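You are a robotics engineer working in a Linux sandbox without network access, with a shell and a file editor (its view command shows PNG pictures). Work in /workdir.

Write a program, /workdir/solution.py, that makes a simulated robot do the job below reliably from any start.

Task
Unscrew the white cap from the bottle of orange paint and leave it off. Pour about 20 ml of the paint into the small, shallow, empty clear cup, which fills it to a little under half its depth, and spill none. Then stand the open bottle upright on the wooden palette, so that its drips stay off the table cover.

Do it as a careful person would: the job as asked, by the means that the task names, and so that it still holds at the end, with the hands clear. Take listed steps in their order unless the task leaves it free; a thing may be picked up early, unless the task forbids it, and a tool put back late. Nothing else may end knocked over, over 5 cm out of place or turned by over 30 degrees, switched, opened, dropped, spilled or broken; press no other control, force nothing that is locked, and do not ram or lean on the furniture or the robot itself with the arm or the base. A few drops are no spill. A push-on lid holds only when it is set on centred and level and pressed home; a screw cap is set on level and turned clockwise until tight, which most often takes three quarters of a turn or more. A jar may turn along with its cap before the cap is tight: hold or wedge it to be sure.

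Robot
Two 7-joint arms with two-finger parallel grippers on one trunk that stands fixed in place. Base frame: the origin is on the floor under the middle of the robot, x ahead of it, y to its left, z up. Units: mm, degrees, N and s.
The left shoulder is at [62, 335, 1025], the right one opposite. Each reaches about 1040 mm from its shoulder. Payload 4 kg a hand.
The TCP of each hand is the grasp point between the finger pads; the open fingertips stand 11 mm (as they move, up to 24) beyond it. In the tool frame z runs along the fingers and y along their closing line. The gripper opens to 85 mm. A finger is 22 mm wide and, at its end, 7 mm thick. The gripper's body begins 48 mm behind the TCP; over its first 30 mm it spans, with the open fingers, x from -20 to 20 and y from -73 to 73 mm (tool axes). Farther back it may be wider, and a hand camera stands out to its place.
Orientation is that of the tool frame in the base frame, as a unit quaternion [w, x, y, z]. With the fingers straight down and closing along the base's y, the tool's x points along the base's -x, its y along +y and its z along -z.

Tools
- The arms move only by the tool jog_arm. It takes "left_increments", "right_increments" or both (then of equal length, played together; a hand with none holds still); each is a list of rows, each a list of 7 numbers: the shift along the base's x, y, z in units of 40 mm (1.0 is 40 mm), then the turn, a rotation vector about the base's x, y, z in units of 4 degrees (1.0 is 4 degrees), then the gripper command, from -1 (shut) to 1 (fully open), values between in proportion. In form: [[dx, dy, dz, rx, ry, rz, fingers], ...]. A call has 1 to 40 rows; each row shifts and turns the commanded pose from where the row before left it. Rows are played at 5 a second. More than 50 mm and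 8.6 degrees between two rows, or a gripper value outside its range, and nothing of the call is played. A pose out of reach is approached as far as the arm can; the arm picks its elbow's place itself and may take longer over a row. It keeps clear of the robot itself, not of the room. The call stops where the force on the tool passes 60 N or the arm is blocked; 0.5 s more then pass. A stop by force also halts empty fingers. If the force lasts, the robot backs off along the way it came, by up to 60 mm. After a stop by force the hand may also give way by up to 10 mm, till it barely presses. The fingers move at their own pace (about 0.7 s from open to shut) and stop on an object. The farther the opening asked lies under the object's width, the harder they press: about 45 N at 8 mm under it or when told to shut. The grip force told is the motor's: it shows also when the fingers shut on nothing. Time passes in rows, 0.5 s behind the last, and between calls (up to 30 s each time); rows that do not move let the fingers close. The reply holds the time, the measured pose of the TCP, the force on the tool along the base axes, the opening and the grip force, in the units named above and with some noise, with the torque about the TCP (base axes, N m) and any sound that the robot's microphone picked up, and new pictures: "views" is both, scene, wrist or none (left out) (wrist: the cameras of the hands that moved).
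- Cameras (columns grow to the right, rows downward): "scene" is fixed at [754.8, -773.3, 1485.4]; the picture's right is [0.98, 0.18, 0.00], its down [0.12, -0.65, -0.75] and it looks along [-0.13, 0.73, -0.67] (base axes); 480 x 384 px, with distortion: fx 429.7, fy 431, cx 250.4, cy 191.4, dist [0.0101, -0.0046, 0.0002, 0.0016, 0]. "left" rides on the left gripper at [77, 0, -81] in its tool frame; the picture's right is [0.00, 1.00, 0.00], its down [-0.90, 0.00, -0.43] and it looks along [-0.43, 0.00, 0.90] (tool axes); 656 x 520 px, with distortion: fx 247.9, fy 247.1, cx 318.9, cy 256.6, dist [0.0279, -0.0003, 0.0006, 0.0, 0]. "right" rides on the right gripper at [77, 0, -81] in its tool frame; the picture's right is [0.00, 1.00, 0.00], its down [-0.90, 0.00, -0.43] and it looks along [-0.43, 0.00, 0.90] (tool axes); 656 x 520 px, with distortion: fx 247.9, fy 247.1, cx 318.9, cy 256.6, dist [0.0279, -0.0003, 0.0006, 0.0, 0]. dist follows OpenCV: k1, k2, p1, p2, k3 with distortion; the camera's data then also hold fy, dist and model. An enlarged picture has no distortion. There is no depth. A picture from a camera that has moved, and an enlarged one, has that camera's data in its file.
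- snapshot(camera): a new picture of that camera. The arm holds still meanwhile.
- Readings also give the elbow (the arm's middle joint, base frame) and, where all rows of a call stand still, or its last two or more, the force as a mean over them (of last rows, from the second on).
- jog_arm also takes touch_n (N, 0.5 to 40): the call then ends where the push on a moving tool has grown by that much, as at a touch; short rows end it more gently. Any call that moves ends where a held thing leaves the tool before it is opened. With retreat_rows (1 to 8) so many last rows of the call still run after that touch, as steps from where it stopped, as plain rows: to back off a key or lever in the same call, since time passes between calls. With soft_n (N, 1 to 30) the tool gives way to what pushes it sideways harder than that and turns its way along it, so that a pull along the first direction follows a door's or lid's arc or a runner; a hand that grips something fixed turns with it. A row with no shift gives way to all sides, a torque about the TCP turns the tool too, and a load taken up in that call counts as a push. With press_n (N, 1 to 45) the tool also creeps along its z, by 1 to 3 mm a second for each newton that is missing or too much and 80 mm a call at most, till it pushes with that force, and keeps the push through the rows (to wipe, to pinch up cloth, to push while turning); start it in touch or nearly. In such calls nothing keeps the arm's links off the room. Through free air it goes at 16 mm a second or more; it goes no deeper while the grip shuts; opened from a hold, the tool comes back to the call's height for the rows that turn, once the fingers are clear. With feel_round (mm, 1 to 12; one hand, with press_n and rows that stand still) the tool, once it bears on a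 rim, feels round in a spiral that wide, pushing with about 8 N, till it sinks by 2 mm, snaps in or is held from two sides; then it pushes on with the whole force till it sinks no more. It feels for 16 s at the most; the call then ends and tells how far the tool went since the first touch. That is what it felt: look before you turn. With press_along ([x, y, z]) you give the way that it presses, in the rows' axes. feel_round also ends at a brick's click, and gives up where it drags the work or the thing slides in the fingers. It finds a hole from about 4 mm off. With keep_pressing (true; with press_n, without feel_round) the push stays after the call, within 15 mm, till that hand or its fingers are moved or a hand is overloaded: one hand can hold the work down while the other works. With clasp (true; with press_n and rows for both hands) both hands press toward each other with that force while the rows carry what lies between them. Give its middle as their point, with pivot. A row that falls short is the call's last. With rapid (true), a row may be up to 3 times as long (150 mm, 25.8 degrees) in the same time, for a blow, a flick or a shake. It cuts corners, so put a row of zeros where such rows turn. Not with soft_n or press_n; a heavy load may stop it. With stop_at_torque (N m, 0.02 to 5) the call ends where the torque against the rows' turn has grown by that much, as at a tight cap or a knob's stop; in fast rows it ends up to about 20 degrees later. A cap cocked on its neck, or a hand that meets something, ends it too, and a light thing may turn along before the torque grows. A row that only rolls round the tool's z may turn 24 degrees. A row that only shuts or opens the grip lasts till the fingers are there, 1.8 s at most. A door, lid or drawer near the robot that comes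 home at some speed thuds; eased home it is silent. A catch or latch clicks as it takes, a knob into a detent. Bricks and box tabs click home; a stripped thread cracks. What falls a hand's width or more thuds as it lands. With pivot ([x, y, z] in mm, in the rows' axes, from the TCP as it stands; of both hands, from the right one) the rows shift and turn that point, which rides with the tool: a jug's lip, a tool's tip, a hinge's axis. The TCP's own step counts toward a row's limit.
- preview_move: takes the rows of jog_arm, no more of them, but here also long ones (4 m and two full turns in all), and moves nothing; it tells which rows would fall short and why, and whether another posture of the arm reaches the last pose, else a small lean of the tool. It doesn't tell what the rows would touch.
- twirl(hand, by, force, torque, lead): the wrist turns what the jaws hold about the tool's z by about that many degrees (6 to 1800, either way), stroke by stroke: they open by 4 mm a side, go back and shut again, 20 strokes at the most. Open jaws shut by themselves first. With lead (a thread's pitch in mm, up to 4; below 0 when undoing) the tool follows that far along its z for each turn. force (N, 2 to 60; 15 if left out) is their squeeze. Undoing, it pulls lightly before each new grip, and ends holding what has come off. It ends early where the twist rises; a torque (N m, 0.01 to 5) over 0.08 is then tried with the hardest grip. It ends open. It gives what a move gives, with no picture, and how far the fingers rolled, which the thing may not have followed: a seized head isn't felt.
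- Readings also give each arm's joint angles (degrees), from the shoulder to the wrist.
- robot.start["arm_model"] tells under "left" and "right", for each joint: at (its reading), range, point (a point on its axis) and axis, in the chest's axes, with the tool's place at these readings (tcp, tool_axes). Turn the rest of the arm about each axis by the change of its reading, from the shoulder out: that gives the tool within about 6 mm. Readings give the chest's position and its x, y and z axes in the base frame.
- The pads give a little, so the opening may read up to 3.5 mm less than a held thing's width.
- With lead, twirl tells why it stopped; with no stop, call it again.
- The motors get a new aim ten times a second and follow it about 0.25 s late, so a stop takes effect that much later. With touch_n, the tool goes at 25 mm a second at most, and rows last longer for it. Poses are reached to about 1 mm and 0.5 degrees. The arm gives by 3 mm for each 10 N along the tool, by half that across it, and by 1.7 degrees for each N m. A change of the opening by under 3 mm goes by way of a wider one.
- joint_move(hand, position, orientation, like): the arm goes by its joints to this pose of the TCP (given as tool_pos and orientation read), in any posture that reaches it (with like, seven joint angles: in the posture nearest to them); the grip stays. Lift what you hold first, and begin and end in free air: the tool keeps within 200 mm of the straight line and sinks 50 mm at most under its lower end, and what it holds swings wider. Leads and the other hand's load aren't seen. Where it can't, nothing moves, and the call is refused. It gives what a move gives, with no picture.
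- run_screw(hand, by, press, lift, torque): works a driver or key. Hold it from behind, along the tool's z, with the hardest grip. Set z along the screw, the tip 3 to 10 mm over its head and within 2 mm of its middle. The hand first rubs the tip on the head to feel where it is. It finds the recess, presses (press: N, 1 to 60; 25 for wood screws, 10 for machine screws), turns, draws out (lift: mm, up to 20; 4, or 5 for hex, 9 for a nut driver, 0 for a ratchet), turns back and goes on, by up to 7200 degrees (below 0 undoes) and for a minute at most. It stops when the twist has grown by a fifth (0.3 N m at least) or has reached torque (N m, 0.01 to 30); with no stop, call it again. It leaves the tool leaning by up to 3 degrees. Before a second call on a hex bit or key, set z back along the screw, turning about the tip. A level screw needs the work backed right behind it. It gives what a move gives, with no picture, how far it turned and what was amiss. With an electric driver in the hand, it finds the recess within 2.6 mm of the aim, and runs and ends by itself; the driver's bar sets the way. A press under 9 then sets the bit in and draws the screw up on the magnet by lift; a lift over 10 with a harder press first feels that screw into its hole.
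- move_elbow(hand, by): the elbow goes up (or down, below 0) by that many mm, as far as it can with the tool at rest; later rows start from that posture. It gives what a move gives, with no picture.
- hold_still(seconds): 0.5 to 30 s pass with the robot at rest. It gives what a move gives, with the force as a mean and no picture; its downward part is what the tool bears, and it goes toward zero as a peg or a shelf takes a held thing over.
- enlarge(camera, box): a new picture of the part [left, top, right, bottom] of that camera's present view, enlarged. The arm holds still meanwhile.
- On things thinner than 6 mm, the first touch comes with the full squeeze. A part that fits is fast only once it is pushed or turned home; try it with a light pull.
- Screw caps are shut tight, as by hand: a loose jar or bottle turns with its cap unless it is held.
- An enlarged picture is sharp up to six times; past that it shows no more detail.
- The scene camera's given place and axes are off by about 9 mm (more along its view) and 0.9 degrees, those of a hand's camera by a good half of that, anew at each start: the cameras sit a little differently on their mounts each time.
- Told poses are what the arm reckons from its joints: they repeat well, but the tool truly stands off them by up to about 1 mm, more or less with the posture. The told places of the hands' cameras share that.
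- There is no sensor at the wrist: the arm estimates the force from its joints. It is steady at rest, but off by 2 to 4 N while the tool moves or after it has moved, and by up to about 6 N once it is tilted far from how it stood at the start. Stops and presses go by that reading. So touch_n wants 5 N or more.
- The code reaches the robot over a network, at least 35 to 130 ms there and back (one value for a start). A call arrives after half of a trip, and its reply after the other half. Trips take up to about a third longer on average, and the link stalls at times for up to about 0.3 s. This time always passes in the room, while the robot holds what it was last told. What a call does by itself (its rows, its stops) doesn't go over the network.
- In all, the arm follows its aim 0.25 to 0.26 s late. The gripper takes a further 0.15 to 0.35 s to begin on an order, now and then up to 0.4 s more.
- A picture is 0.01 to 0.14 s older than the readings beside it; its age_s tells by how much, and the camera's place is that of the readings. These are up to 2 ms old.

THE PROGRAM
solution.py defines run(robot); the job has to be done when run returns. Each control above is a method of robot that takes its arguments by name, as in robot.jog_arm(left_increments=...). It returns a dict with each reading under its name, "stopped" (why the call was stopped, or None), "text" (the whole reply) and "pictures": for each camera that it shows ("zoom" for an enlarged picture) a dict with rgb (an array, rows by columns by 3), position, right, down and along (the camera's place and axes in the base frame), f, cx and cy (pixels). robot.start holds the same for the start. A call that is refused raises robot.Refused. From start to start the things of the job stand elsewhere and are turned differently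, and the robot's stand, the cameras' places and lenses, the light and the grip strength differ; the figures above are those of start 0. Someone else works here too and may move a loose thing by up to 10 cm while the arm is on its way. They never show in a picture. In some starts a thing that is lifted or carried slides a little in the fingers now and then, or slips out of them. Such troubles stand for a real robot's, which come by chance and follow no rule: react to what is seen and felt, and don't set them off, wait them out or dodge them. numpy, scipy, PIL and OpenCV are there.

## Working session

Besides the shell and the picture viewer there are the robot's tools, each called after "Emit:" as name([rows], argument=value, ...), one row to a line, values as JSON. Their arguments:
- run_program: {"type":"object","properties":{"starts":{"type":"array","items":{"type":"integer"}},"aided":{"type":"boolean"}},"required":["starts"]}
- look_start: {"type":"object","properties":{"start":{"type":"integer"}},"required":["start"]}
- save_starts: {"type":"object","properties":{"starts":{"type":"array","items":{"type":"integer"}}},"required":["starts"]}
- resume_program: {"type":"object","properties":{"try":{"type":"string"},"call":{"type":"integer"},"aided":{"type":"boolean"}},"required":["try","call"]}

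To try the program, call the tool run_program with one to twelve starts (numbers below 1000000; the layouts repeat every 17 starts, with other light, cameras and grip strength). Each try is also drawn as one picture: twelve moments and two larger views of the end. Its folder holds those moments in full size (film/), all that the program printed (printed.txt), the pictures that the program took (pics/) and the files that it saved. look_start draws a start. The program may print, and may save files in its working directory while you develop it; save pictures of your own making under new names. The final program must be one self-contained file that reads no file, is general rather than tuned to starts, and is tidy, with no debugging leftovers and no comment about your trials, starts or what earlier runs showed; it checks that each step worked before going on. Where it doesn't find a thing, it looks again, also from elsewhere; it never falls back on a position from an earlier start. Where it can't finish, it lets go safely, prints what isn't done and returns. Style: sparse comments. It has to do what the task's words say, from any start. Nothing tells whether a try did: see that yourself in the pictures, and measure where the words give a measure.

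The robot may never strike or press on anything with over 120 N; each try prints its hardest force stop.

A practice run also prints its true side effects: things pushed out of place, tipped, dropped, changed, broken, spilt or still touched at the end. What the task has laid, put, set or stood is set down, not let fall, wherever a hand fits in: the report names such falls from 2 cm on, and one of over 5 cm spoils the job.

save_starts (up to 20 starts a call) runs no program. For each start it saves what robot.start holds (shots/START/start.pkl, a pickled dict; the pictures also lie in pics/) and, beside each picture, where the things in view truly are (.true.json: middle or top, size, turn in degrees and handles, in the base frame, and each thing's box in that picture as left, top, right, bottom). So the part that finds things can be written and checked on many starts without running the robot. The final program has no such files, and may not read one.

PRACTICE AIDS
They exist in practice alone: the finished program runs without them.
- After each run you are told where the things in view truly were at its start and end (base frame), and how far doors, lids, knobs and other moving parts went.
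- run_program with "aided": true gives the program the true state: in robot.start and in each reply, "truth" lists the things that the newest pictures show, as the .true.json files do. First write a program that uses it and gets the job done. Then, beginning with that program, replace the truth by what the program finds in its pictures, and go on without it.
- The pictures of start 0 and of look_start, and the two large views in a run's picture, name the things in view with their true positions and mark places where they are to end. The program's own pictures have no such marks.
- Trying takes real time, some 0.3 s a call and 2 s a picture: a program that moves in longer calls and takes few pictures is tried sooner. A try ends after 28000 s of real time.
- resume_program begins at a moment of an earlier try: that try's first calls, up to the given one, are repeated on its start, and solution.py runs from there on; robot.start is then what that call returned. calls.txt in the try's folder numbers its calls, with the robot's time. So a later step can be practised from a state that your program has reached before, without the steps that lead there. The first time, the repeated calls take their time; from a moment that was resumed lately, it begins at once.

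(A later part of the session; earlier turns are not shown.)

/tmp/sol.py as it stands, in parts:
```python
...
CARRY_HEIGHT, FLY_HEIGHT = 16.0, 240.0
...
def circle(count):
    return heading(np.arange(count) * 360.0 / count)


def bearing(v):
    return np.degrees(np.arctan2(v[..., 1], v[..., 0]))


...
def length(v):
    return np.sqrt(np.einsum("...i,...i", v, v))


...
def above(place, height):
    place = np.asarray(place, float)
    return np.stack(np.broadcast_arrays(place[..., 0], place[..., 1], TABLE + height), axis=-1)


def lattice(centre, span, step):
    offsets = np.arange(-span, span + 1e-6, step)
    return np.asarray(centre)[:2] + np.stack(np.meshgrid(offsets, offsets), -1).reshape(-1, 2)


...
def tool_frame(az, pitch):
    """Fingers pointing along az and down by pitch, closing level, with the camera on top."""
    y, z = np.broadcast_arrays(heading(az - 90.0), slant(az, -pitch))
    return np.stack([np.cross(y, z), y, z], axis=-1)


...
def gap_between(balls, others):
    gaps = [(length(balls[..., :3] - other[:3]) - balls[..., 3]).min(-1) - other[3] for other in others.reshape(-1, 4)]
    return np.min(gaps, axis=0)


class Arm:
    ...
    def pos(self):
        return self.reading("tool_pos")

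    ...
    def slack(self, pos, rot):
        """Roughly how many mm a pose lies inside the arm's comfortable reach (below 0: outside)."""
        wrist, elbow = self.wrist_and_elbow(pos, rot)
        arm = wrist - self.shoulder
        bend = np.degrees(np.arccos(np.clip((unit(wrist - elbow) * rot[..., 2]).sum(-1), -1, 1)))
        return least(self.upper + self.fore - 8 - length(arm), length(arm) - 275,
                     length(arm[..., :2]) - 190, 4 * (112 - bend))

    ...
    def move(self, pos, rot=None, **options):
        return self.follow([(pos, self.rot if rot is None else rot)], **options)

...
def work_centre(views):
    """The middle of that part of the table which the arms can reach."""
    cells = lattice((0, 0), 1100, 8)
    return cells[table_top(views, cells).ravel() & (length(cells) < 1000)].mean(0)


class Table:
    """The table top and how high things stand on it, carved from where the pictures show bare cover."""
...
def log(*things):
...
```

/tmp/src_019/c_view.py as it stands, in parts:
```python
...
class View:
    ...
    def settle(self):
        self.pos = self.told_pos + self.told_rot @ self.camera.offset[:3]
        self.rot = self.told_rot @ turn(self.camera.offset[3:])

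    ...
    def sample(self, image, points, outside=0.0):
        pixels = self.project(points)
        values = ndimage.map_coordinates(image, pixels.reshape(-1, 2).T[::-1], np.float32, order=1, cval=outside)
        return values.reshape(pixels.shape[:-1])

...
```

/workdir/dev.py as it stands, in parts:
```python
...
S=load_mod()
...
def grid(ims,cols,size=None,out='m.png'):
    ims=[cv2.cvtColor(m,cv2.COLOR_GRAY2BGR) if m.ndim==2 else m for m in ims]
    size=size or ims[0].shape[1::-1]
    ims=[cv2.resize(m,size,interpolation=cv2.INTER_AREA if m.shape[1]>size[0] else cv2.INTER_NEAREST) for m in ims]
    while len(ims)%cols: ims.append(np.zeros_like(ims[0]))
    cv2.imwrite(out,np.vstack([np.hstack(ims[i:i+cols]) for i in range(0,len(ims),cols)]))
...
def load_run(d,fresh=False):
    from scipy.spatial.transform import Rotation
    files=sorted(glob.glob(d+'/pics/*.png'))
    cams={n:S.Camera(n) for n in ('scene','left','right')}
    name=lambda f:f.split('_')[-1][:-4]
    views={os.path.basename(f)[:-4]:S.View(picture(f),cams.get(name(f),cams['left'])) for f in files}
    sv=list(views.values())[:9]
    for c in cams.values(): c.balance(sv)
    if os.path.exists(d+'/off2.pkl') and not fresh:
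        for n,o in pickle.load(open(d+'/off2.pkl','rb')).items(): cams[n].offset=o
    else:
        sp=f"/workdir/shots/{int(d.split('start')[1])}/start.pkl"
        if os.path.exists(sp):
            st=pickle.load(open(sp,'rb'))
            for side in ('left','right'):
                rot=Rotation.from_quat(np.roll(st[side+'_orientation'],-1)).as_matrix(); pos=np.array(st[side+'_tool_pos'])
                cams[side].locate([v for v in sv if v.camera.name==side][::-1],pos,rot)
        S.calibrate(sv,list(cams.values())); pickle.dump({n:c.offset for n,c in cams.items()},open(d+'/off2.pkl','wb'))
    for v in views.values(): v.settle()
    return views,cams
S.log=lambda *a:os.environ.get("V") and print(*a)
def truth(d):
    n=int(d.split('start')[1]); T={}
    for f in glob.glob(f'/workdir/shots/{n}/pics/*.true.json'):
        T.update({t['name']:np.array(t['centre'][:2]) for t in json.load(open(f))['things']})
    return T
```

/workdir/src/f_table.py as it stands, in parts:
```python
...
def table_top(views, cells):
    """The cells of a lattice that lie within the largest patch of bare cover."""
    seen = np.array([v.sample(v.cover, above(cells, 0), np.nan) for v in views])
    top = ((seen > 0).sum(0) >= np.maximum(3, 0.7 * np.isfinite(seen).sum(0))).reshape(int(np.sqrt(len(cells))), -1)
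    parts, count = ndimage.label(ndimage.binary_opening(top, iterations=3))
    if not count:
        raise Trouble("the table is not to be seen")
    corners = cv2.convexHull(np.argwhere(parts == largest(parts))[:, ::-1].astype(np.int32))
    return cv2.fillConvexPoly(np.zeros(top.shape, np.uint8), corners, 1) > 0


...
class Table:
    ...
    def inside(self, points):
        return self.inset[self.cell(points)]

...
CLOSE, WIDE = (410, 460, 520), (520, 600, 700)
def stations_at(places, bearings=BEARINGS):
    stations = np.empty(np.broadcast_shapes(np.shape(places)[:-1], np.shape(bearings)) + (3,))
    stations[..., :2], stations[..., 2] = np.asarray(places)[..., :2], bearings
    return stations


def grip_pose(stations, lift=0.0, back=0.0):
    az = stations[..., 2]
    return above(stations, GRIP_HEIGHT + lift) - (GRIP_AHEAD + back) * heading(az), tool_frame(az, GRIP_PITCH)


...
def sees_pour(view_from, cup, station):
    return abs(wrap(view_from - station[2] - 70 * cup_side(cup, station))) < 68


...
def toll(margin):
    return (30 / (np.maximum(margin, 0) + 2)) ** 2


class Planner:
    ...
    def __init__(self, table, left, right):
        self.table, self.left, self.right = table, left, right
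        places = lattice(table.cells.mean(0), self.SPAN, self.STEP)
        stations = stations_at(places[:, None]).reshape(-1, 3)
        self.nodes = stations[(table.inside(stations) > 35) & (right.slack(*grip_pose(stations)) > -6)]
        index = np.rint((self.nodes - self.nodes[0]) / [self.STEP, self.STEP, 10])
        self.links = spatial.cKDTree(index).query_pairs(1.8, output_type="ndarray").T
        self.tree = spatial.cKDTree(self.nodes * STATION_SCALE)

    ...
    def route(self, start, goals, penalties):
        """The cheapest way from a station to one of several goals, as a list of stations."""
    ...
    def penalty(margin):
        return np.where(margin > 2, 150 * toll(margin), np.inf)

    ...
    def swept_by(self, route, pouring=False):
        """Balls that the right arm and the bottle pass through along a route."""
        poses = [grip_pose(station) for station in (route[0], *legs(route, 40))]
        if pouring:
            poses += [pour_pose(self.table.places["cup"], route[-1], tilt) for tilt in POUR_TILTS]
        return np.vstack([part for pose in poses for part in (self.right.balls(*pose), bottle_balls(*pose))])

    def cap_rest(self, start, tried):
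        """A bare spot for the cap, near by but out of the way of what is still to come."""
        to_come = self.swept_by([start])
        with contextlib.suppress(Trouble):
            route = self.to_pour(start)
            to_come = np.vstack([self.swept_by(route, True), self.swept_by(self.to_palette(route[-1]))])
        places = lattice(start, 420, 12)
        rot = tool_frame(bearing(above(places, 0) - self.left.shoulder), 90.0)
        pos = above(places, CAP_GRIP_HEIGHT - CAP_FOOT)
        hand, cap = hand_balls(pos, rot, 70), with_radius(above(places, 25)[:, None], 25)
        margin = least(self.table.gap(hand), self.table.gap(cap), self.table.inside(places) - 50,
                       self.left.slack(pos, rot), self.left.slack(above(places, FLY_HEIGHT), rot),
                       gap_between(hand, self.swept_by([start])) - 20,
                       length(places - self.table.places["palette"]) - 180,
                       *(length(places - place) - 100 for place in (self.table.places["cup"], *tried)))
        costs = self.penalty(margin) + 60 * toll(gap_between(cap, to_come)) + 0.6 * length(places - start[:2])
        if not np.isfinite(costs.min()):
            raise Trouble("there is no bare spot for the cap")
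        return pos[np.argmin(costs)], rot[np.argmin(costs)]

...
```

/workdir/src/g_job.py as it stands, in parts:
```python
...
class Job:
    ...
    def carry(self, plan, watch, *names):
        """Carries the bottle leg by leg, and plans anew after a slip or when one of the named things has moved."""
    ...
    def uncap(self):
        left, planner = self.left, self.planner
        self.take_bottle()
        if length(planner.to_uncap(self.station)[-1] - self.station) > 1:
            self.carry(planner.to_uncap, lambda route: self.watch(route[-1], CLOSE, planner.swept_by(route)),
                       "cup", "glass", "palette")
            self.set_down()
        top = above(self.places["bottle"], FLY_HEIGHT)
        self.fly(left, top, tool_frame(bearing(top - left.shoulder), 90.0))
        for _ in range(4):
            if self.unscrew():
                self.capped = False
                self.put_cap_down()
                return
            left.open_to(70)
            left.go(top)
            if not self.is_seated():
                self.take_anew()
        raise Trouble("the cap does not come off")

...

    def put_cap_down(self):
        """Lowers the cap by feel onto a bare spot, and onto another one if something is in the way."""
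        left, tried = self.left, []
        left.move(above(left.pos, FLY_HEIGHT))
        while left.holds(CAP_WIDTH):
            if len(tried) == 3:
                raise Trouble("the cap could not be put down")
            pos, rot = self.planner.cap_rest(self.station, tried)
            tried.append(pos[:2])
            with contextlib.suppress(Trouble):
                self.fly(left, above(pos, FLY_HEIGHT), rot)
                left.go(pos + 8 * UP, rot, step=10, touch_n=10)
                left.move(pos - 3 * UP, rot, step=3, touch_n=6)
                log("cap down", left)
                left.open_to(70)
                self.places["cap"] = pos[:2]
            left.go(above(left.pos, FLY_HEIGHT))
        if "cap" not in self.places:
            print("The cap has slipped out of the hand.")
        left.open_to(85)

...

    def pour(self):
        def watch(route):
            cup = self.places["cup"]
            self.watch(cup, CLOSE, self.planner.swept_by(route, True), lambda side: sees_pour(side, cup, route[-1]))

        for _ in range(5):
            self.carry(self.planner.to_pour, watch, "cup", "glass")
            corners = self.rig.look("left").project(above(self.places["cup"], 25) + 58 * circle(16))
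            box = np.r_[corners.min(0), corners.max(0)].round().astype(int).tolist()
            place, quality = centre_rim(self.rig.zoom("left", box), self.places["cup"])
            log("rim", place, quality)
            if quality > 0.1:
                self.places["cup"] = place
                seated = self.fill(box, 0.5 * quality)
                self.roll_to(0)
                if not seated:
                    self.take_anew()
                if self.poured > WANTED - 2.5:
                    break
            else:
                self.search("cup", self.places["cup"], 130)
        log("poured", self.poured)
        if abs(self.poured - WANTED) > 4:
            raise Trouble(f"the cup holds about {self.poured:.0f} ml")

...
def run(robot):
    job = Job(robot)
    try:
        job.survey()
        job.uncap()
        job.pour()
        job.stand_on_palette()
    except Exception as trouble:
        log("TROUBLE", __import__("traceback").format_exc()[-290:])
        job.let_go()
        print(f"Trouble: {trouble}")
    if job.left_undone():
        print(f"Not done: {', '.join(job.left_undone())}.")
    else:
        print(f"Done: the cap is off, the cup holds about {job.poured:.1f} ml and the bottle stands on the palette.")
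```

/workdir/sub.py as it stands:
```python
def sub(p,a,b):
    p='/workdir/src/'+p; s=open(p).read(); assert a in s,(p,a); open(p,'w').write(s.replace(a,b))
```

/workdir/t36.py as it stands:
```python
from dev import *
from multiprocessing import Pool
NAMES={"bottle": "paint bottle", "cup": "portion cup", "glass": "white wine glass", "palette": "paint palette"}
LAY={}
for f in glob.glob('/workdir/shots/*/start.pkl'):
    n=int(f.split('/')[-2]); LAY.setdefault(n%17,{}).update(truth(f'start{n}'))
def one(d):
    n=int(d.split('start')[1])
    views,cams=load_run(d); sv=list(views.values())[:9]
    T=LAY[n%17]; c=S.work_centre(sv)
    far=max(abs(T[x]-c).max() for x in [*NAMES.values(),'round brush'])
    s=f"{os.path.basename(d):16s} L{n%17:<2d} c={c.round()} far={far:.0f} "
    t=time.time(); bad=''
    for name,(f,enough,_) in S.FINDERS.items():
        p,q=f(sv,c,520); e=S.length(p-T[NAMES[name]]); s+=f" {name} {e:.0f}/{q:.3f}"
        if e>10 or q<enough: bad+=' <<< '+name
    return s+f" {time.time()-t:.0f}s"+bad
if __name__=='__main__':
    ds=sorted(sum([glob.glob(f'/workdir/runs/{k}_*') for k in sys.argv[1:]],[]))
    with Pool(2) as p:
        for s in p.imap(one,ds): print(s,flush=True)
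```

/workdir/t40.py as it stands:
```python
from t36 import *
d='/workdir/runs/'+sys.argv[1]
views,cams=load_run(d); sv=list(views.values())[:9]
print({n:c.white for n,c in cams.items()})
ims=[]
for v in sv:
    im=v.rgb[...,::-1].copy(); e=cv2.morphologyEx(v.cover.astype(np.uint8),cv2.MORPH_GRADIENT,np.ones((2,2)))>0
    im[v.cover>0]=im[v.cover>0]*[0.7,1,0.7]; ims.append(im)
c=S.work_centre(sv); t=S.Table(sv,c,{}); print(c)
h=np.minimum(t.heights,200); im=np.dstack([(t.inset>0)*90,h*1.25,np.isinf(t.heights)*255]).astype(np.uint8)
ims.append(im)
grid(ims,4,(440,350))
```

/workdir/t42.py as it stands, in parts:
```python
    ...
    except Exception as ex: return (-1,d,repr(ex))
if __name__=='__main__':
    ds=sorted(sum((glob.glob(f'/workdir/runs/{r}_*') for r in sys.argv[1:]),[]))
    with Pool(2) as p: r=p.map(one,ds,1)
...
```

```bash
cd /workdir && rm -rf /tmp/src_027 && cp -r src /tmp/src_027 && python3 - <<'E'
from sub import sub
sub('f_table.py','''        places = lattice(start, 420, 12)
        rot = tool_frame(bearing(above(places, 0) - self.left.shoulder), 90.0)
''','''        spots = stations_at(self.spots[:, None], [0, -45, 45, 90]).reshape(-1, 3)
        places, turns = spots[:, :2], spots[:, 2]
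        rot = tool_frame(bearing(above(places, 0) - self.left.shoulder) + turns, 90.0)
''')
sub('f_table.py','self.table.inside(places) - 50,','self.table.inside(places) - 42,')
sub('f_table.py','''        costs = self.penalty(margin) + 60 * toll(gap_between(cap, to_come)) + 0.6 * length(places - start[:2])
''','''        costs = (self.penalty(margin) + 60 * toll(gap_between(cap, to_come))
                 + 0.6 * (length(places - self.left.pos[:2]) + abs(turns)))
''')
sub('f_table.py','''        stations = stations_at(places[:, None]).reshape(-1, 3)
        self.nodes = stations[(table.inside(stations) > 35) & (right.slack(*grip_pose(stations)) > -6)]
''','''        self.spots = places[table.inside(places) > 35]
        stations = stations_at(self.spots[:, None]).reshape(-1, 3)
        self.nodes = stations[right.slack(*grip_pose(stations)) > -6]
''')
sub('g_job.py','''                self.capped = False
                self.put_cap_down()
                return
''','''                self.capped = False
                left.move(above(left.pos, FLY_HEIGHT))
                return
''')
sub('g_job.py','''    def put_cap_down(self):
        """Lowers the cap by feel onto a bare spot, and onto another one if something is in the way."""
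        left, tried = self.left, []
        left.move(above(left.pos, FLY_HEIGHT))
''','''    def stow_cap(self):
        """Where the bottle and the right hand leave the cap no room, they go on to the cup first."""
        try:
            self.put_cap_down()
        except Trouble:
            log("NO ROOM")
            self.carry_to_cup()
            self.put_cap_down()

    def put_cap_down(self):
        """Lowers the cap by feel onto a bare spot, and onto another one if something is in the way."""
        left, tried = self.left, []
''')
sub('g_job.py','''    def pour(self):
        def watch(route):
            cup = self.places["cup"]
            self.watch(cup, CLOSE, self.planner.swept_by(route, True), lambda side: sees_pour(side, cup, route[-1]))

        for _ in range(5):
            self.carry(self.planner.to_pour, watch, "cup", "glass")
''','''    def carry_to_cup(self):
        def watch(route):
            cup = self.places["cup"]
            self.watch(cup, CLOSE, self.planner.swept_by(route, True), lambda side: sees_pour(side, cup, route[-1]))

        self.carry(self.planner.to_pour, watch, "cup", "glass")

    def pour(self):
        for _ in range(5):
            self.carry_to_cup()
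''')
sub('g_job.py','''        job.uncap()
        job.pour()
''','''        job.uncap()
        job.stow_cap()
        job.pour()
''')
E
cat build.sh final.sh src/z_inject.py; cat src/c_view.py src/e_find.py
```

```text
cd /workdir && cat src/[a-y]_*.py > solution.py && python3 -m pyflakes solution.py 2>/dev/null; python3 -c "import ast;ast.parse(open('/workdir/solution.py').read())" && wc -l solution.py
cd /workdir && cat src/[a-g]_*.py | grep -v -E '^\s*log\(' > solution.py; python3 -c "import ast;ast.parse(open('/workdir/solution.py').read())" && wc -l solution.py && awk 'length>120{print FILENAME": "FNR": "length}' solution.py; grep -n -E '\blog\(|open\(|truth|import ' solution.py


CASES = {(430.0, 161.0): {('uncap', 1): {'bottle': (-70, -60)}, ('pour', 1): {'cup': (-90, -30)}, ('stand_on_palette', 1): {'palette': (-20, 90)}}, (424.0, 177.0): {('approach', 1): {'bottle': (10, -95)}, ('carry_to_pour', 2): {'cup': (40, -85)}, ('carry_to_palette', 4): {'palette': (-90, 20)}}, (444.0, 118.0): {('uncap', 1): {'bottle': (90, 20), 'glass': (60, -60)}, ('carry_to_pour', 1): {'cup': (-70, -60)}, ('carry_to_palette', 7): {'palette': (70, 60)}}, (425.0, 176.0): {('approach', 1): {'bottle': (-90, 30)}, ('pour', 1): {'cup': (-90, 40)}, ('carry_to_palette', 2): {'palette': (-60, -60)}}, (371.0, -64.0): {('uncap', 1): {'bottle': (-30, -90)}, ('carry_to_pour', 3): {'cup': (-95, 10)}, ('stand_on_palette', 1): {'palette': (80, 50)}}}
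def _wrong(method, when):
    inner = getattr(Job, method)
    def outer(self, *a):
        case = CASES.get(tuple(np.round(self.rig.robot.start["left_tool_pos"][:2])), {})
        self.counts = getattr(self, "counts", {})
        phase = method + ("" if method != "carry_to" else "_palette" if self.poured else "_pour" if not self.capped else "_uncap")
        self.counts[phase] = self.counts.get(phase, 0) + 1
        for name, shift in case.get((phase, self.counts[phase]), {}).items():
            if name in self.places:
                self.places[name] = self.places[name] + shift
                log("INJECT", phase, name, shift)
        return inner(self, *a)
    setattr(Job, method, outer)
for _m in ("uncap", "pour", "stand_on_palette", "carry_to", "approach"):
    _wrong(_m, 0)


# ---------------------------------------------------------------- pictures

def finger_outline():
    """Points on the edges of the open fingertips as a hand camera sees them, and the way out at each."""
    edges = (((-11, 42.5, -22), (-11, 42.5, 6), (0, -1, 0)), ((-8, 42.5, 10), (8, 42.5, 10), (0, -1, 0)),
             ((11, 44, 10), (11, 48, 10), (0, 0, 1)))
    finger = np.concatenate([np.linspace([start, out], [end, out], 8) for start, end, out in edges])
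    return np.swapaxes(np.concatenate([finger, finger * [1, -1, 1]]), 0, 1)


class Camera:
    """What has been measured of a camera: how it sits on its mount, how sure that is, and its white."""

    def __init__(self, name):
        self.name, self.white = name, np.ones(3)
        self.offset, self.doubt = np.zeros(6), np.array([6, 6, 10, 0.6, 0.6, 0.6])

    def locate(self, views, pos, rot):
        """Finds a hand camera's place from the fingers, which stay dark while all else changes between pictures."""
        view = views[-1]
        light = cv2.GaussianBlur(np.max([v.rgb.mean(-1) for v in views], 0), (0, 0), 0.8)
        light /= np.median(light)
        points, outward = finger_outline() @ rot.T

        def score(shifts, gap):
            edge = pos + points - (shifts @ view.told_rot.T)[..., None, :]
            return (view.sample(light, edge + gap * outward) - view.sample(light, edge - gap * outward)).mean(-1)

        shifts = np.array(list(itertools.product(range(-14, 15, 2), range(-14, 15, 2), range(-33, 34, 3))), float)
        shift, _ = climb(partial(score, gap=1.2), shifts[np.argmax(score(shifts, 2))], [1, 1, 2])
        shift, quality = climb(partial(score, gap=0.6), shift, [0.5, 0.5, 1])
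        log("fingers", shift, quality)
        if quality > 0.15:
            self.offset[:3], self.doubt = shift, np.array([1, 1, 0.4, 0.4, 0.4, 0.4])

    def balance(self, views):
        pixels = np.concatenate([v.rgb[::4, ::4].reshape(-1, 3) for v in views if v.camera is self]).astype(float)
        top = pixels.max(1)
        pale = (top - pixels.min(1) < 0.25 * top) & (top > 0.55 * np.percentile(top, 90))
        self.white = np.median(pixels[pale], 0)


class View:
    """An undistorted picture with the pose of its camera."""

    def __init__(self, picture, camera):
        self.camera = camera
        self.told_pos = np.array(picture["position"], float)
        self.told_rot = np.column_stack([picture["right"], picture["down"], picture["along"]])
        self.focal = np.array([picture["f"], picture.get("fy", picture["f"])])
        self.centre = np.array([picture["cx"], picture["cy"]])
        self.rgb = np.ascontiguousarray(picture["rgb"], np.uint8)
        if "dist" in picture:
            lens = np.array([[self.focal[0], 0, self.centre[0]], [0, self.focal[1], self.centre[1]], [0, 0, 1]])
            self.rgb = cv2.undistort(self.rgb, lens, np.array(picture["dist"], float))
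        self.settle()

    def settle(self):
        self.pos = self.told_pos + self.told_rot @ self.camera.offset[:3]
        self.rot = self.told_rot @ turn(self.camera.offset[3:])

    def project(self, points):
        local = (points - self.pos) @ self.rot
        depth = local[..., 2:]
        return np.where(depth > 5, self.centre + self.focal * local[..., :2] / np.maximum(depth, 5), -1e4)

    def rays(self, pixels):
        flat = (np.asarray(pixels, float) - self.centre) / self.focal
        return np.concatenate([flat, np.ones(flat.shape[:-1] + (1,))], axis=-1) @ self.rot.T

    def on_level(self, pixels, height):
        rays = self.rays(pixels)
        return self.pos + rays * ((TABLE + height - self.pos[2]) / np.minimum(rays[..., 2:], -1e-3))

    def shows(self, points, screens):
        """Which points are in the picture and not behind any of the balls."""
        pixels, rays, offsets = self.project(points), points - self.pos, screens[:, :3] - self.pos
        along = np.clip(unit(rays) @ offsets.T, 0, length(rays)[:, None])
        hidden = length(along[..., None] * unit(rays)[:, None] - offsets) < screens[:, 3]
        return ((pixels > 15) & (pixels < np.array(self.rgb.shape[1::-1]) - 15)).all(1) & ~hidden.any(1)

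    def sample(self, image, points, outside=0.0):
        pixels = self.project(points)
        values = ndimage.map_coordinates(image, pixels.reshape(-1, 2).T[::-1], np.float32, order=1, cval=outside)
        return values.reshape(pixels.shape[:-1])

    @cached_property
    def tints(self):
        """Logs of red over green, of green over blue and of brightness, all zero on the table cover."""
        logs = np.log((self.rgb + 4.0) / (self.camera.white + 4.0)).astype(np.float32)
        red, green, blue = cv2.split(cv2.GaussianBlur(logs, (0, 0), 0.8))
        return red - green, green - blue, (red + green + blue) / 3

    @cached_property
    def orange(self):
        red, yellow, light = self.tints
        return ramp(red, 0.15, 0.6) * ramp(yellow, 0.0, 0.15) * ramp(light, -1.7, -1.3)

    @cached_property
    def palette(self):
        red, yellow, light = self.tints
        wood = (abs(red - 0.19) < 0.11) & (abs(yellow - 0.37) < 0.16)
        smear = (red > -0.7) & (yellow > -0.15) & (yellow > 0.25 + red) & (red < 0.1) & (yellow < 0.5)
        return ((wood | smear) & (light > -0.8) & (light < 0.1)).astype(np.float32)

    @cached_property
    def cover(self):
        red, yellow, light = self.tints
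        return ((np.hypot(red, yellow) < 0.075) & (light > -0.4)).astype(np.float32)


# ---------------------------------------------------------------- finding things

def outline(*corners):
    """Points (radius, height, slope of the normal) along a turned profile, from its foot upward."""
    corners = np.array(corners, float)
    sides = np.diff(corners, axis=0)
    slopes = np.degrees(np.arctan2(-sides[:, 0], sides[:, 1]))
    points = []
    for i, (corner, side, slope) in enumerate(zip(corners, sides, slopes)):
        if i:
            points += [(*corner, s) for s in np.arange(min(slopes[i - 1], slope), max(slopes[i - 1], slope), 4.0)]
        if abs(slope) < 90:
            points += [(*corner + side * t, slope) for t in np.arange(2, length(side), 4) / length(side)]
    return np.array(points)


BODY = outline((0, 0), (26.5, 0), (BOTTLE_RADIUS, 3), (BOTTLE_RADIUS, 105), (30.2, 108), (22.5, 120.5))
NECK = outline((NECK_RADIUS, 127), (NECK_RADIUS, BOTTLE_HEIGHT), (0, BOTTLE_HEIGHT))


def edge_contrast(view, shape, foot, axis, gap):
    """How much more orange it is just inside than just outside the silhouette of a turned shape."""
    radius, height, slope = shape.T
    out, up = np.cos(np.radians(slope)), np.sin(np.radians(slope))
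    eye = view.pos - foot
    rise = (eye * axis).sum(-1, keepdims=True)
    toward = eye - rise * axis
    cos = (radius - up * (rise - height) / np.maximum(out, 1e-3)) / length(toward)[..., None]
    sin = np.sqrt(np.maximum(1 - cos ** 2, 0))
    toward, axis = unit(toward)[..., None, :], axis[..., None, :]
    total = 0.0
    for side in (-1, 1):
        radial = cos[..., None] * toward + side * sin[..., None] * np.cross(axis, toward)
        points = foot[..., None, :] + radius[:, None] * radial + height[:, None] * axis
        step = gap * (out[:, None] * radial + up[:, None] * axis)
        contrast = view.sample(view.orange, points - step, np.nan) - view.sample(view.orange, points + step, np.nan)
        total = total + np.nansum(contrast * (sin > 0), -1)
    return total / np.maximum(2 * (sin > 0).sum(-1), 1)


def best_views(scores, share=0.5):
    """Mean over the views that show a thing best; in the others it may be hidden."""
    ranked = np.sort(np.array(scores, float), axis=0)[::-1]
    return ranked[:int(np.ceil(share * len(ranked)))].mean(0)


def find_bottle(views, centre, span):
    """Where the bottle is at the height of the grip; it may lean a little, as on the palette's edge."""
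    def score(fits, gap):
        lean = fits[..., 2:]
        axis = unit(np.radians(lean) @ np.eye(2, 3) + UP)
        foot = above(fits, GRIP_HEIGHT + length(lean) / 2) - GRIP_HEIGHT * axis
        contrasts = [edge_contrast(v, BODY, foot, axis, gap) for v in views]
        return 0.6 * best_views(contrasts) + 0.4 * best_views(contrasts, 0.7) - length(lean) / 60

    def settle(lean):
        fits = np.hstack([places, np.tile(lean, (len(places), 1))])
        fit, _ = climb(partial(score, gap=4), fits[np.argmax(score(fits, 6))], [3, 3, 2, 2])
        return climb(partial(score, gap=2.5), fit, [1, 1, 1, 1])

    places = lattice(centre, span, 5)
    glow = best_views([np.maximum(*(v.sample(v.orange, above(places, h)) for h in (5, 85))) for v in views])
    places = places[np.argsort(-glow)[:int(6 * span)]]
    fit, quality = max(map(settle, [(0, 0), (5, 0), (-5, 0), (0, 5), (0, -5)]), key=lambda found: found[1])
    return fit[:2], quality


def rim_contrast(view, places, radius, height, sign, gap, enough=0.15):
    """How evenly a thin level ring stands out, brighter (sign 1) or darker (-1) than both its sides."""
    centres = above(places, height)[..., None, :]
    inner, rim, outer = (sign * view.sample(view.tints[2], centres + r * circle(24), np.nan)
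                         for r in (radius - gap, radius, radius + gap))
    return np.nan_to_num(np.clip(np.minimum(rim - inner, rim - outer), -0.03, enough)).mean(-1)


def find_rim(views, places, radius, height, sign):
    def score(p, gap):
        return best_views([rim_contrast(v, p, radius, height, sign, gap) for v in views])

    return climb(lambda p: score(p, 5), places[np.argmax(score(places, 6))], [2, 2])


def find_cup(views, centre, span):
    """The clear cup: a bright rim with no shadow at its foot, as filled and lidded cups have."""
    places = lattice(centre, span, 3.5)
    foot = above(places, 0)[:, None]
    clear = [np.median(v.sample(v.tints[2], foot + 48 * circle(5), -9), -1)
             - v.sample(v.tints[2], foot + 23 * circle(6), -99).min(-1) < 0.25 for v in views]
    return find_rim(views, np.vstack([places[best_views(clear) > 0.7], places[:1]]), CUP_RIM, CUP_HEIGHT, 1)


def find_glass(views, centre, span):
    """A dark rim high above the table; the more pictures agree on it, the fainter it may be."""
    place, contrast = find_rim(views, lattice(centre, span, 4), 34, 150, -1)
    return place, contrast * np.ceil(len(views) / 2) ** 0.4


def find_palette(views, centre, span):
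    """A board with the table cover all round it; its quality is how well its area agrees."""
    def seen(kind, points):
        return best_views([v.sample(getattr(v, kind), points) for v in views], 0.3)

    def board_at(place):
        cells = lattice(place, 200, 5)
        board = seen("palette", above(cells, PALETTE_THICKNESS)).reshape(81, 81) > 0.6
        board = ndimage.binary_fill_holes(ndimage.binary_closing(board, iterations=3))
        parts, _ = ndimage.label(ndimage.binary_opening(board, iterations=5))
        if not parts[25:56, 25:56].any():
            return place, 0.0
        board = parts == largest(parts[25:56, 25:56])
        border = above(cells[abs(ndimage.distance_transform_edt(~board).ravel() - 3) < 1.5], 0)
        framed = (seen("cover", border) * (seen("palette", border) < 0.2)).sum() / max(len(border), 1)
        agreement = 1 - abs(board.sum() * 25 / PALETTE_AREA - 1)
        return cells[board.ravel()].mean(0), agreement * ramp(framed, 0.3, 0.55)

    places, boards = lattice(centre, span, 15), []
    middles = above(places, PALETTE_THICKNESS)[:, None]
    likely = seen("palette", middles + 88 * circle(16)).mean(-1) * seen("cover", middles + 170 * circle(16)).mean(-1)
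    for _ in range(1 + span // 160):
        best = places[np.argmax(likely)]
        boards.append(board_at(best))
        likely[length(places - best) < 150] = -1
    return max(boards, key=lambda found: found[1])


# Each finder with the quality that it must reach and the height at which it must see the thing.
FINDERS = {"bottle": (find_bottle, 0.25, 90), "cup": (find_cup, 0.05, CUP_HEIGHT),
           "glass": (find_glass, 0.06, 150), "palette": (find_palette, 0.65, PALETTE_THICKNESS)}


def held_bottle(pos, rot, seat):
    """Foot and axis of the bottle in a hand; seat is how far it sits ahead, aside, low and leaning."""
    ahead, aside, slide, lean = np.moveaxis(np.asarray(seat, float), -1, 0)
    level = rot @ tool_frame(0.0, GRIP_PITCH).T
    axis = slant(np.zeros_like(lean), 90 - lean) @ level.T
    grip = pos + np.stack([GRIP_AHEAD + ahead, aside, 0 * aside], -1) @ level.T
    return grip - axis * (GRIP_HEIGHT + slide)[..., None], axis


def find_seat(view, pos, rot, capped, expected):
    shape = BODY if capped else np.vstack([BODY, NECK])

    def score(seats, gap):
        return edge_contrast(view, shape, *held_bottle(pos, rot, seats), gap) - (seats[..., 3] / 35) ** 2

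    seats = np.array(list(itertools.product(range(-12, 10, 3), (0,), range(-6, 46, 3), range(-15, 16, 5))), float)
    guesses = [expected, *seats[np.argsort(-score(seats, 2.5))[:3]]]
    rough = [climb(lambda s: score(s, 2), guess, [2, 1, 2, 3])[0] for guess in guesses]
    fits = [climb(lambda s: score(s, 1), seat, [1, 0.5, 1, 1.5]) for seat in [expected, *rough]]
    return max(fits, key=lambda found: found[1])


def rim_quality(view, place):
    inner, rim, outer = (view.sample(view.tints[2], above(place, CUP_HEIGHT) + (CUP_RIM + r) * circle(120))
                         for r in (-2.5, 0, 2.5))
    return (np.clip(rim - inner, -0.1, 0.3) + np.clip(rim - outer, -0.1, 0.3)).mean() / 2


def centre_rim(view, place):
    """The cup's place to a fraction of a millimetre, from an enlarged picture."""
    score = partial(rim_quality, view)
    return climb(score, max(lattice(place, 12, 1.5), key=score), [0.7, 0.7])


def paint_in_cup(view, place):
    """Millilitres, from where the paint's surface meets the far wall of the cup."""
    far = heading(bearing(above(place, 0) - view.pos) + np.linspace(-75, 75, 60))
    depth = np.arange(0, 25, 0.1)
    radius = CUP_FLOOR_RADIUS + CUP_FLARE * depth
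    edge = above(place, CUP_FLOOR + depth)[:, None] + radius[:, None, None] * far
    contrast = (view.sample(view.orange, edge - 0.8 * far) - view.sample(view.orange, edge + 0.8 * far)).mean(-1)
    if contrast.max() < 0.25:
        floor = above(place, CUP_FLOOR) + np.array([4, 9, 13, 17])[:, None, None] * far
        return 3 * view.sample(view.orange, floor).mean()
    weight = np.maximum(contrast - 0.7 * contrast.max(), 0)
    volume = np.pi * depth * (CUP_FLOOR_RADIUS ** 2 + CUP_FLOOR_RADIUS * radius + radius ** 2) / 3000
    return weight @ volume / weight.sum()
```

```bash
cd /workdir && python3 t40.py 027_start4014
```

```text
{'scene': array([156., 145., 144.]), 'left': array([166., 154., 157.]), 'right': array([164., 159., 163.])}
[712.1 -28.7]
```

View /workdir/m.png

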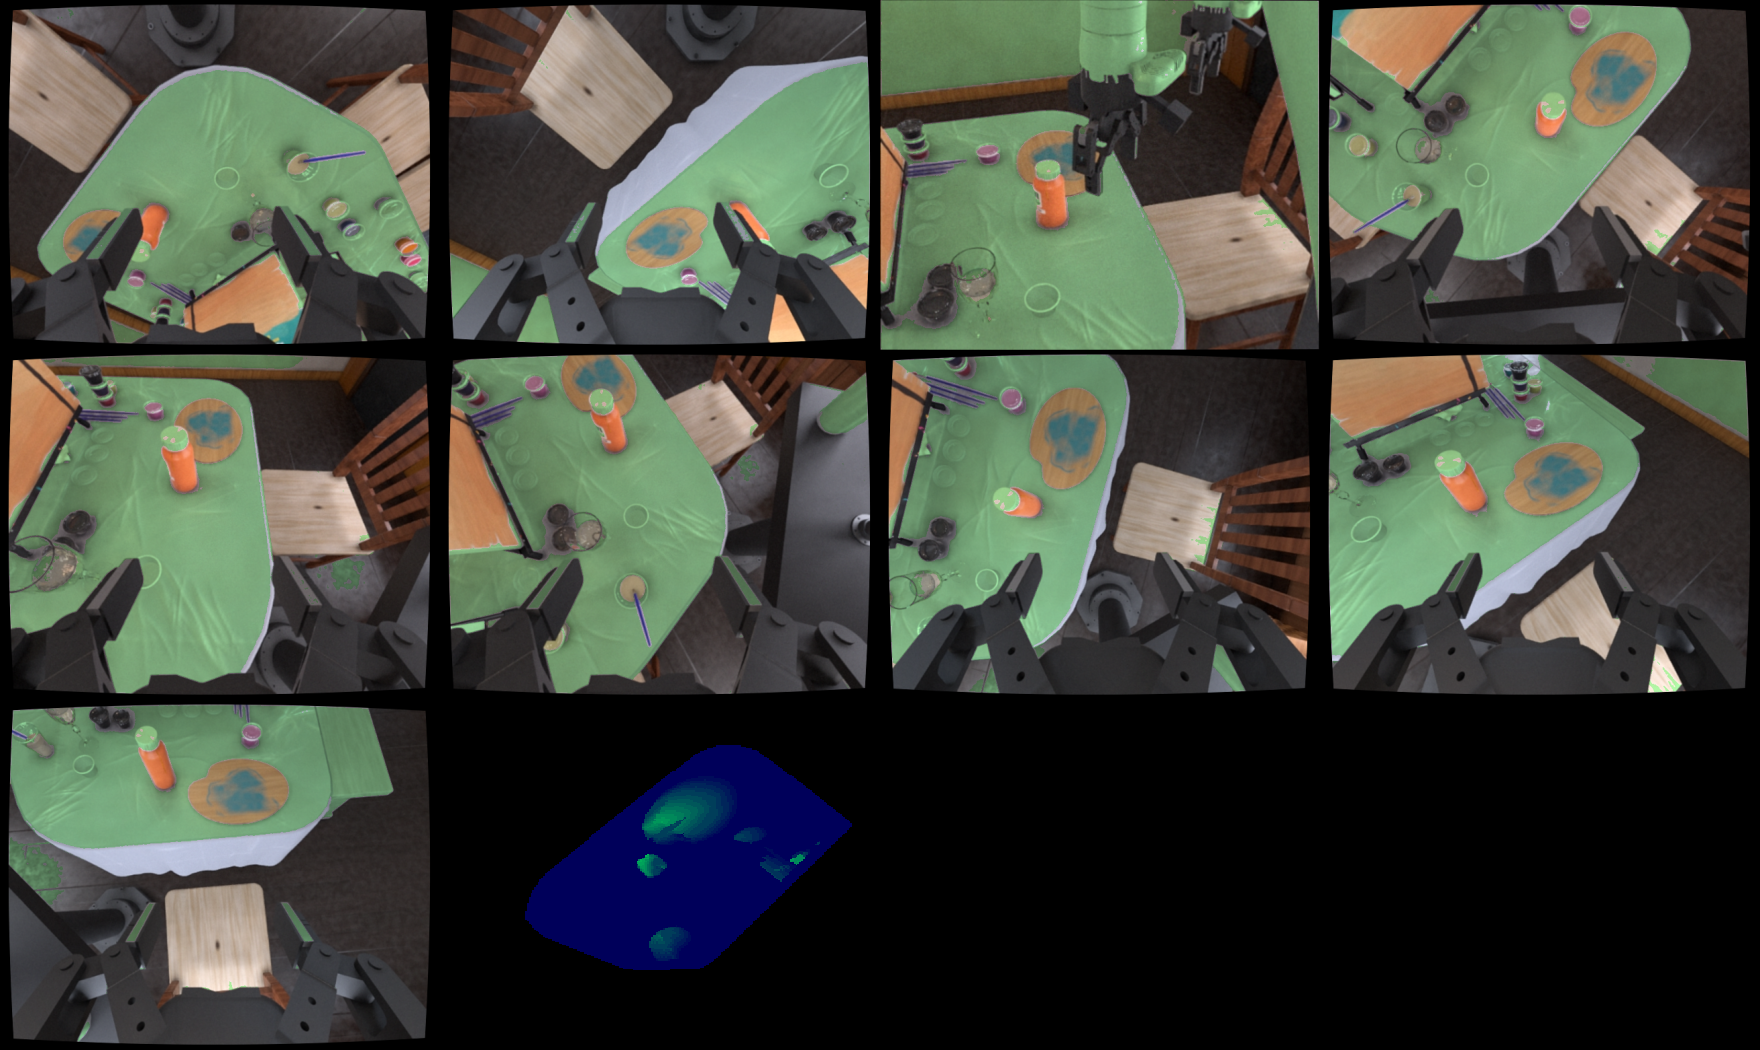

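```bash
cd /workdir && python3 - <<'E'
import json,glob
T={}
for f in glob.glob('shots/4014/pics/*.true.json'):
    for t in json.load(open(f))['things']: T[t['name']]=t
for t in T.values(): print({k:v for k,v in t.items() if k not in('box',)})
E
cat > t43.py <<'E'
from dev import *
from multiprocessing import Pool
def one(d):
    views,cams=load_run(d); sv=list(views.values())[:9]
    c=S.work_centre(sv); t=S.Table(sv,c,{})
    h=np.minimum(t.heights,200); im=np.dstack([(t.inset>0)*90,h*1.25,np.isinf(t.heights)*255]).astype(np.uint8)
    px=lambda p:tuple(int(v) for v in (np.array(p[:2])-t.cells[0])/5)
    for name,p in truth(d).items():
        if 'easel' in name or 'canvas' in name: cv2.circle(im,px(p),4,(255,255,255),-1)
        if 'glass' in name: cv2.circle(im,px(p),7,(255,255,0),1)
    cv2.circle(im,px((0,0)),156,(90,90,90),1)
    im=im.transpose(1,0,2)[::-1,::-1].copy()
    n=int(d.split('start')[1]); cv2.putText(im,f'{n%17}:{n}',(3,243),0,0.6,(255,255,255),1)
    return n%17,im
if __name__=='__main__':
    ds=sorted(sum((glob.glob(f'/workdir/runs/{r}_*') for r in sys.argv[1:]),[]))
    with Pool(2) as p: r=p.map(one,ds,1)
    grid([im for _,im in sorted(r,key=lambda x:x[0])],8,(215,215))
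E
time python3 t43.py 016 020 022 027
```

```text
{'name': 'paint bottle', 'centre': [689.0, -62.0, 829.0], 'size': [63.0, 63.0, 138.0], 'yaw': 130.0, 'tilt': 0, 'foot_top_z': [760.0, 898.0]}
{'name': 'portion cup', 'centre': [565.0, 138.0, 775.0], 'size': [58.0, 55.0, 29.0], 'yaw': 127.0, 'tilt': 0, 'foot_top_z': [760.0, 789.0]}
{'name': 'paint palette', 'centre': [806.0, -255.0, 762.0], 'size': [300.0, 215.0, 4.0], 'yaw': 135.0, 'tilt': 0, 'foot_top_z': [760.0, 764.0]}
{'name': 'white wine glass', 'centre': [627.0, 213.0, 835.0], 'size': [68.0, 68.0, 150.0], 'yaw': 135.0, 'tilt': 0, 'foot_top_z': [760.0, 910.0]}
{'name': 'bottle cap', 'centre': [689.0, -62.0, 892.0], 'size': [49.0, 49.0, 18.0], 'yaw': 130.0, 'tilt': 0, 'foot_top_z': [883.0, 901.0]}
{'name': 'round brush', 'centre': [501.0, 326.0, 828.0], 'size': [160.0, 7.0, 6.0], 'yaw': -45.0, 'tilt': 51, 'foot_top_z': [763.0, 892.0]}
{'name': 'small rinse cup', 'centre': [524.0, 303.0, 790.0], 'size': [68.0, 68.0, 61.0], 'yaw': 135.0, 'tilt': 0, 'foot_top_z': [760.0, 821.0]}
{'name': 'cup lid', 'centre': [758.0, 184.0, 784.0], 'size': [58.0, 58.0, 2.0], 'yaw': 22.0, 'tilt': 0, 'foot_top_z': [783.0, 785.0]}
{'name': 'cup of black paint', 'centre': [717.0, 238.0, 774.0], 'size': [57.0, 54.0, 27.0], 'yaw': 58.0, 'tilt': 0, 'foot_top_z': [760.0, 787.0]}
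{'name': 'small cup of black paint', 'centre': [758.0, 184.0, 771.0], 'size': [51.0, 48.0, 23.0], 'yaw': 22.0, 'tilt': 0, 'foot_top_z': [760.0, 783.0]}
real	0m48.773s
user	1m29.914s
sys	0m3.890s
```

View /workdir/m.png

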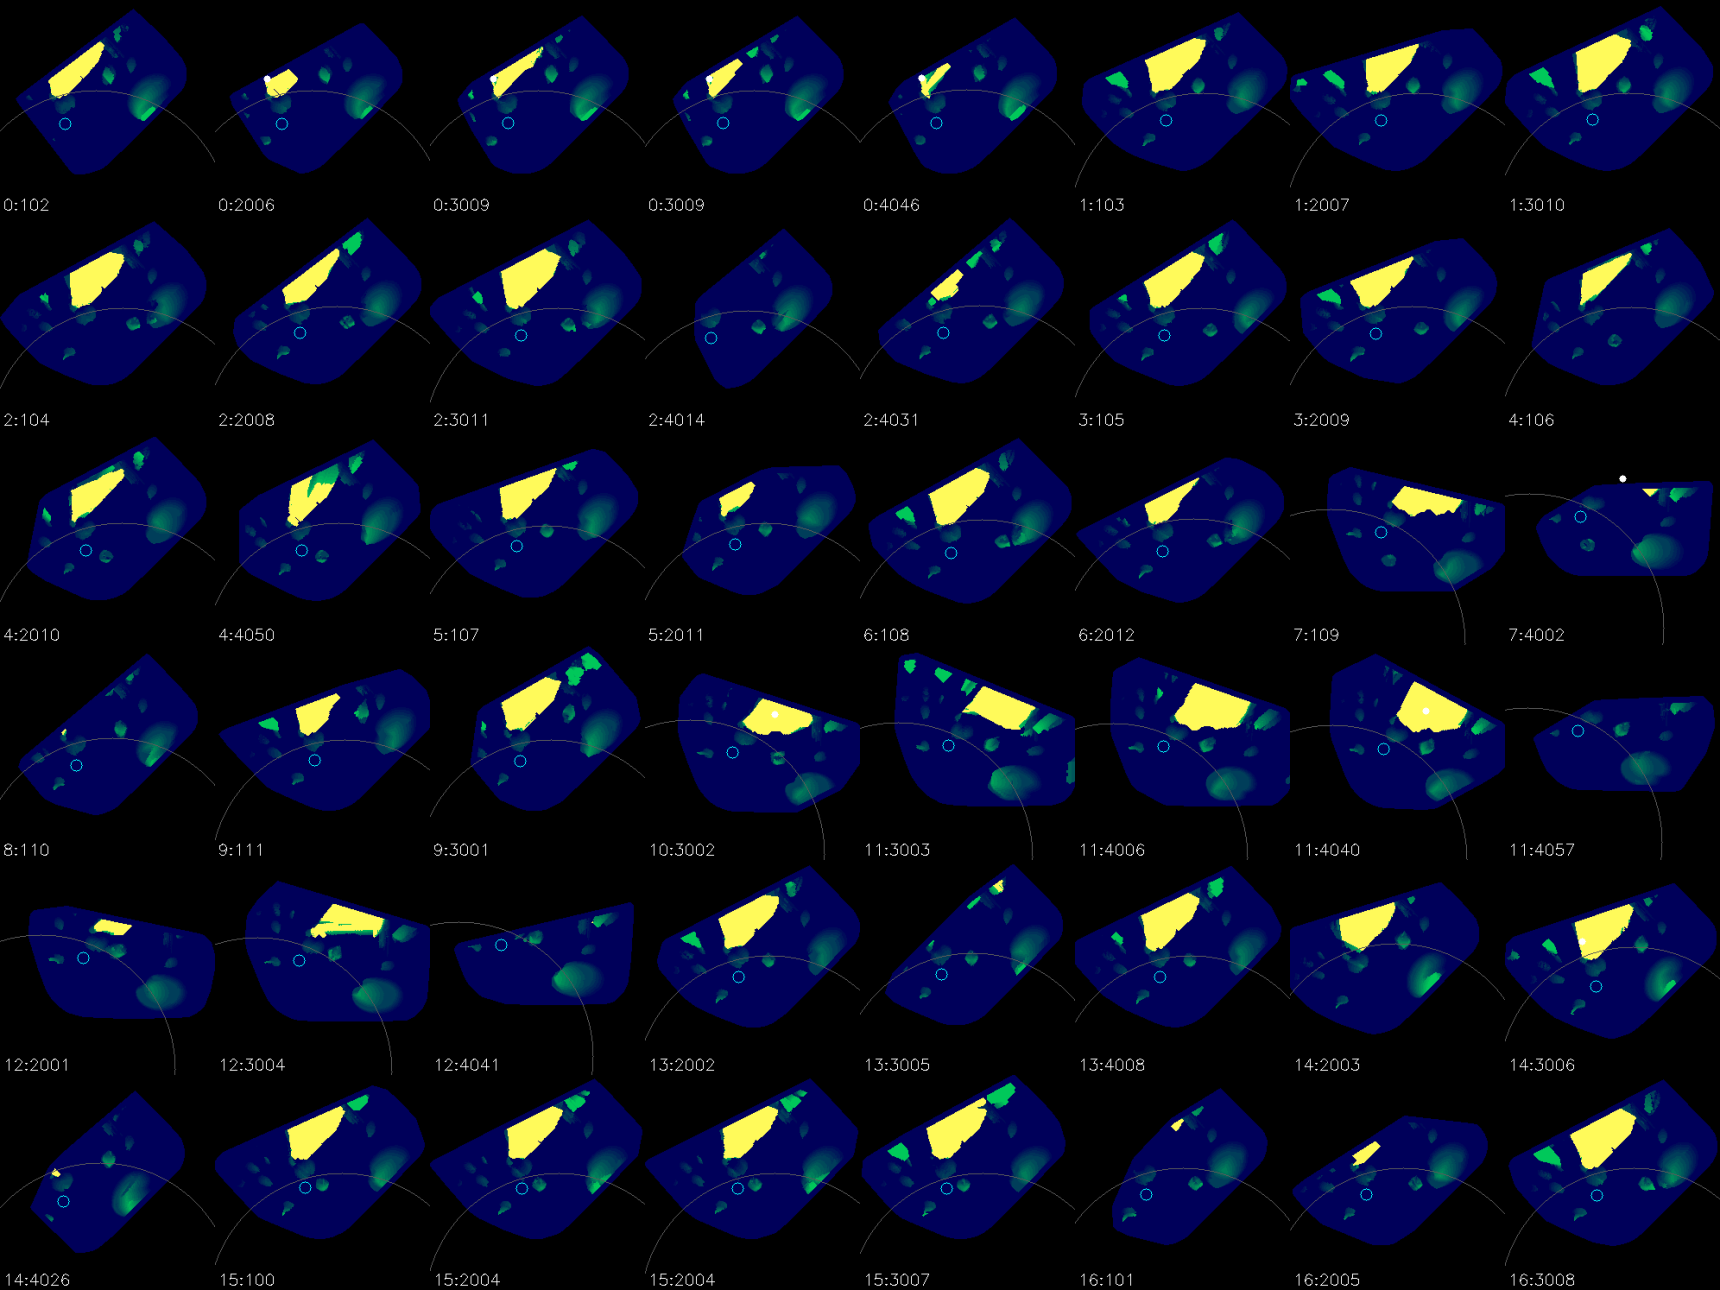

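```bash
cd /workdir && python3 - <<'E'
from sub import sub
sub('c_view.py','''        self.name, self.white = name, np.ones(3)
''','''        self.name, self.white, self.blind = name, np.ones(3), False
''')
sub('c_view.py','''        light /= np.median(light)
''','''        light /= np.median(light)
        self.blind = light < 0.55
''')
sub('f_table.py','''    seen = np.array([v.sample(v.cover, above(cells, 0), np.nan) for v in views])
''','''    seen = np.array([v.sample(np.where(v.camera.blind, np.nan, v.cover), above(cells, 0), np.nan) for v in views])
''')
s=open('dev.py').read()
s=s.replace('''    for v in views.values(): v.settle()
''','''    for side in ('left','right'):
        light=cv2.GaussianBlur(np.max([v.rgb.mean(-1) for v in sv if v.camera.name==side],0),(0,0),0.8); light/=np.median(light)
        cams[side].blind=light<float(os.environ.get('BL',0.55)); cams[side].light=light
    for v in views.values(): v.settle()
''')
open('dev.py','w').write(s)
E
cat > t44.py <<'E'
from dev import *
ims=[]
for d in sys.argv[1:]:
    views,cams=load_run(glob.glob('/workdir/runs/'+d)[0])
    for s in ('left','right'):
        l=cams[s].light; im=np.dstack([np.clip(l*160,0,255)]*3).astype(np.uint8); im[cams[s].blind,2]=150; ims.append(im)
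grid(ims,6,(280,222),'m2.png')
E
python3 t44.py 027*4014 027*4026 027*4041 027*4057 027*4002 022*3005 016*101 016*110 027*4006; python3 t43.py 016 020 022 027
```

```text
(no output)
```

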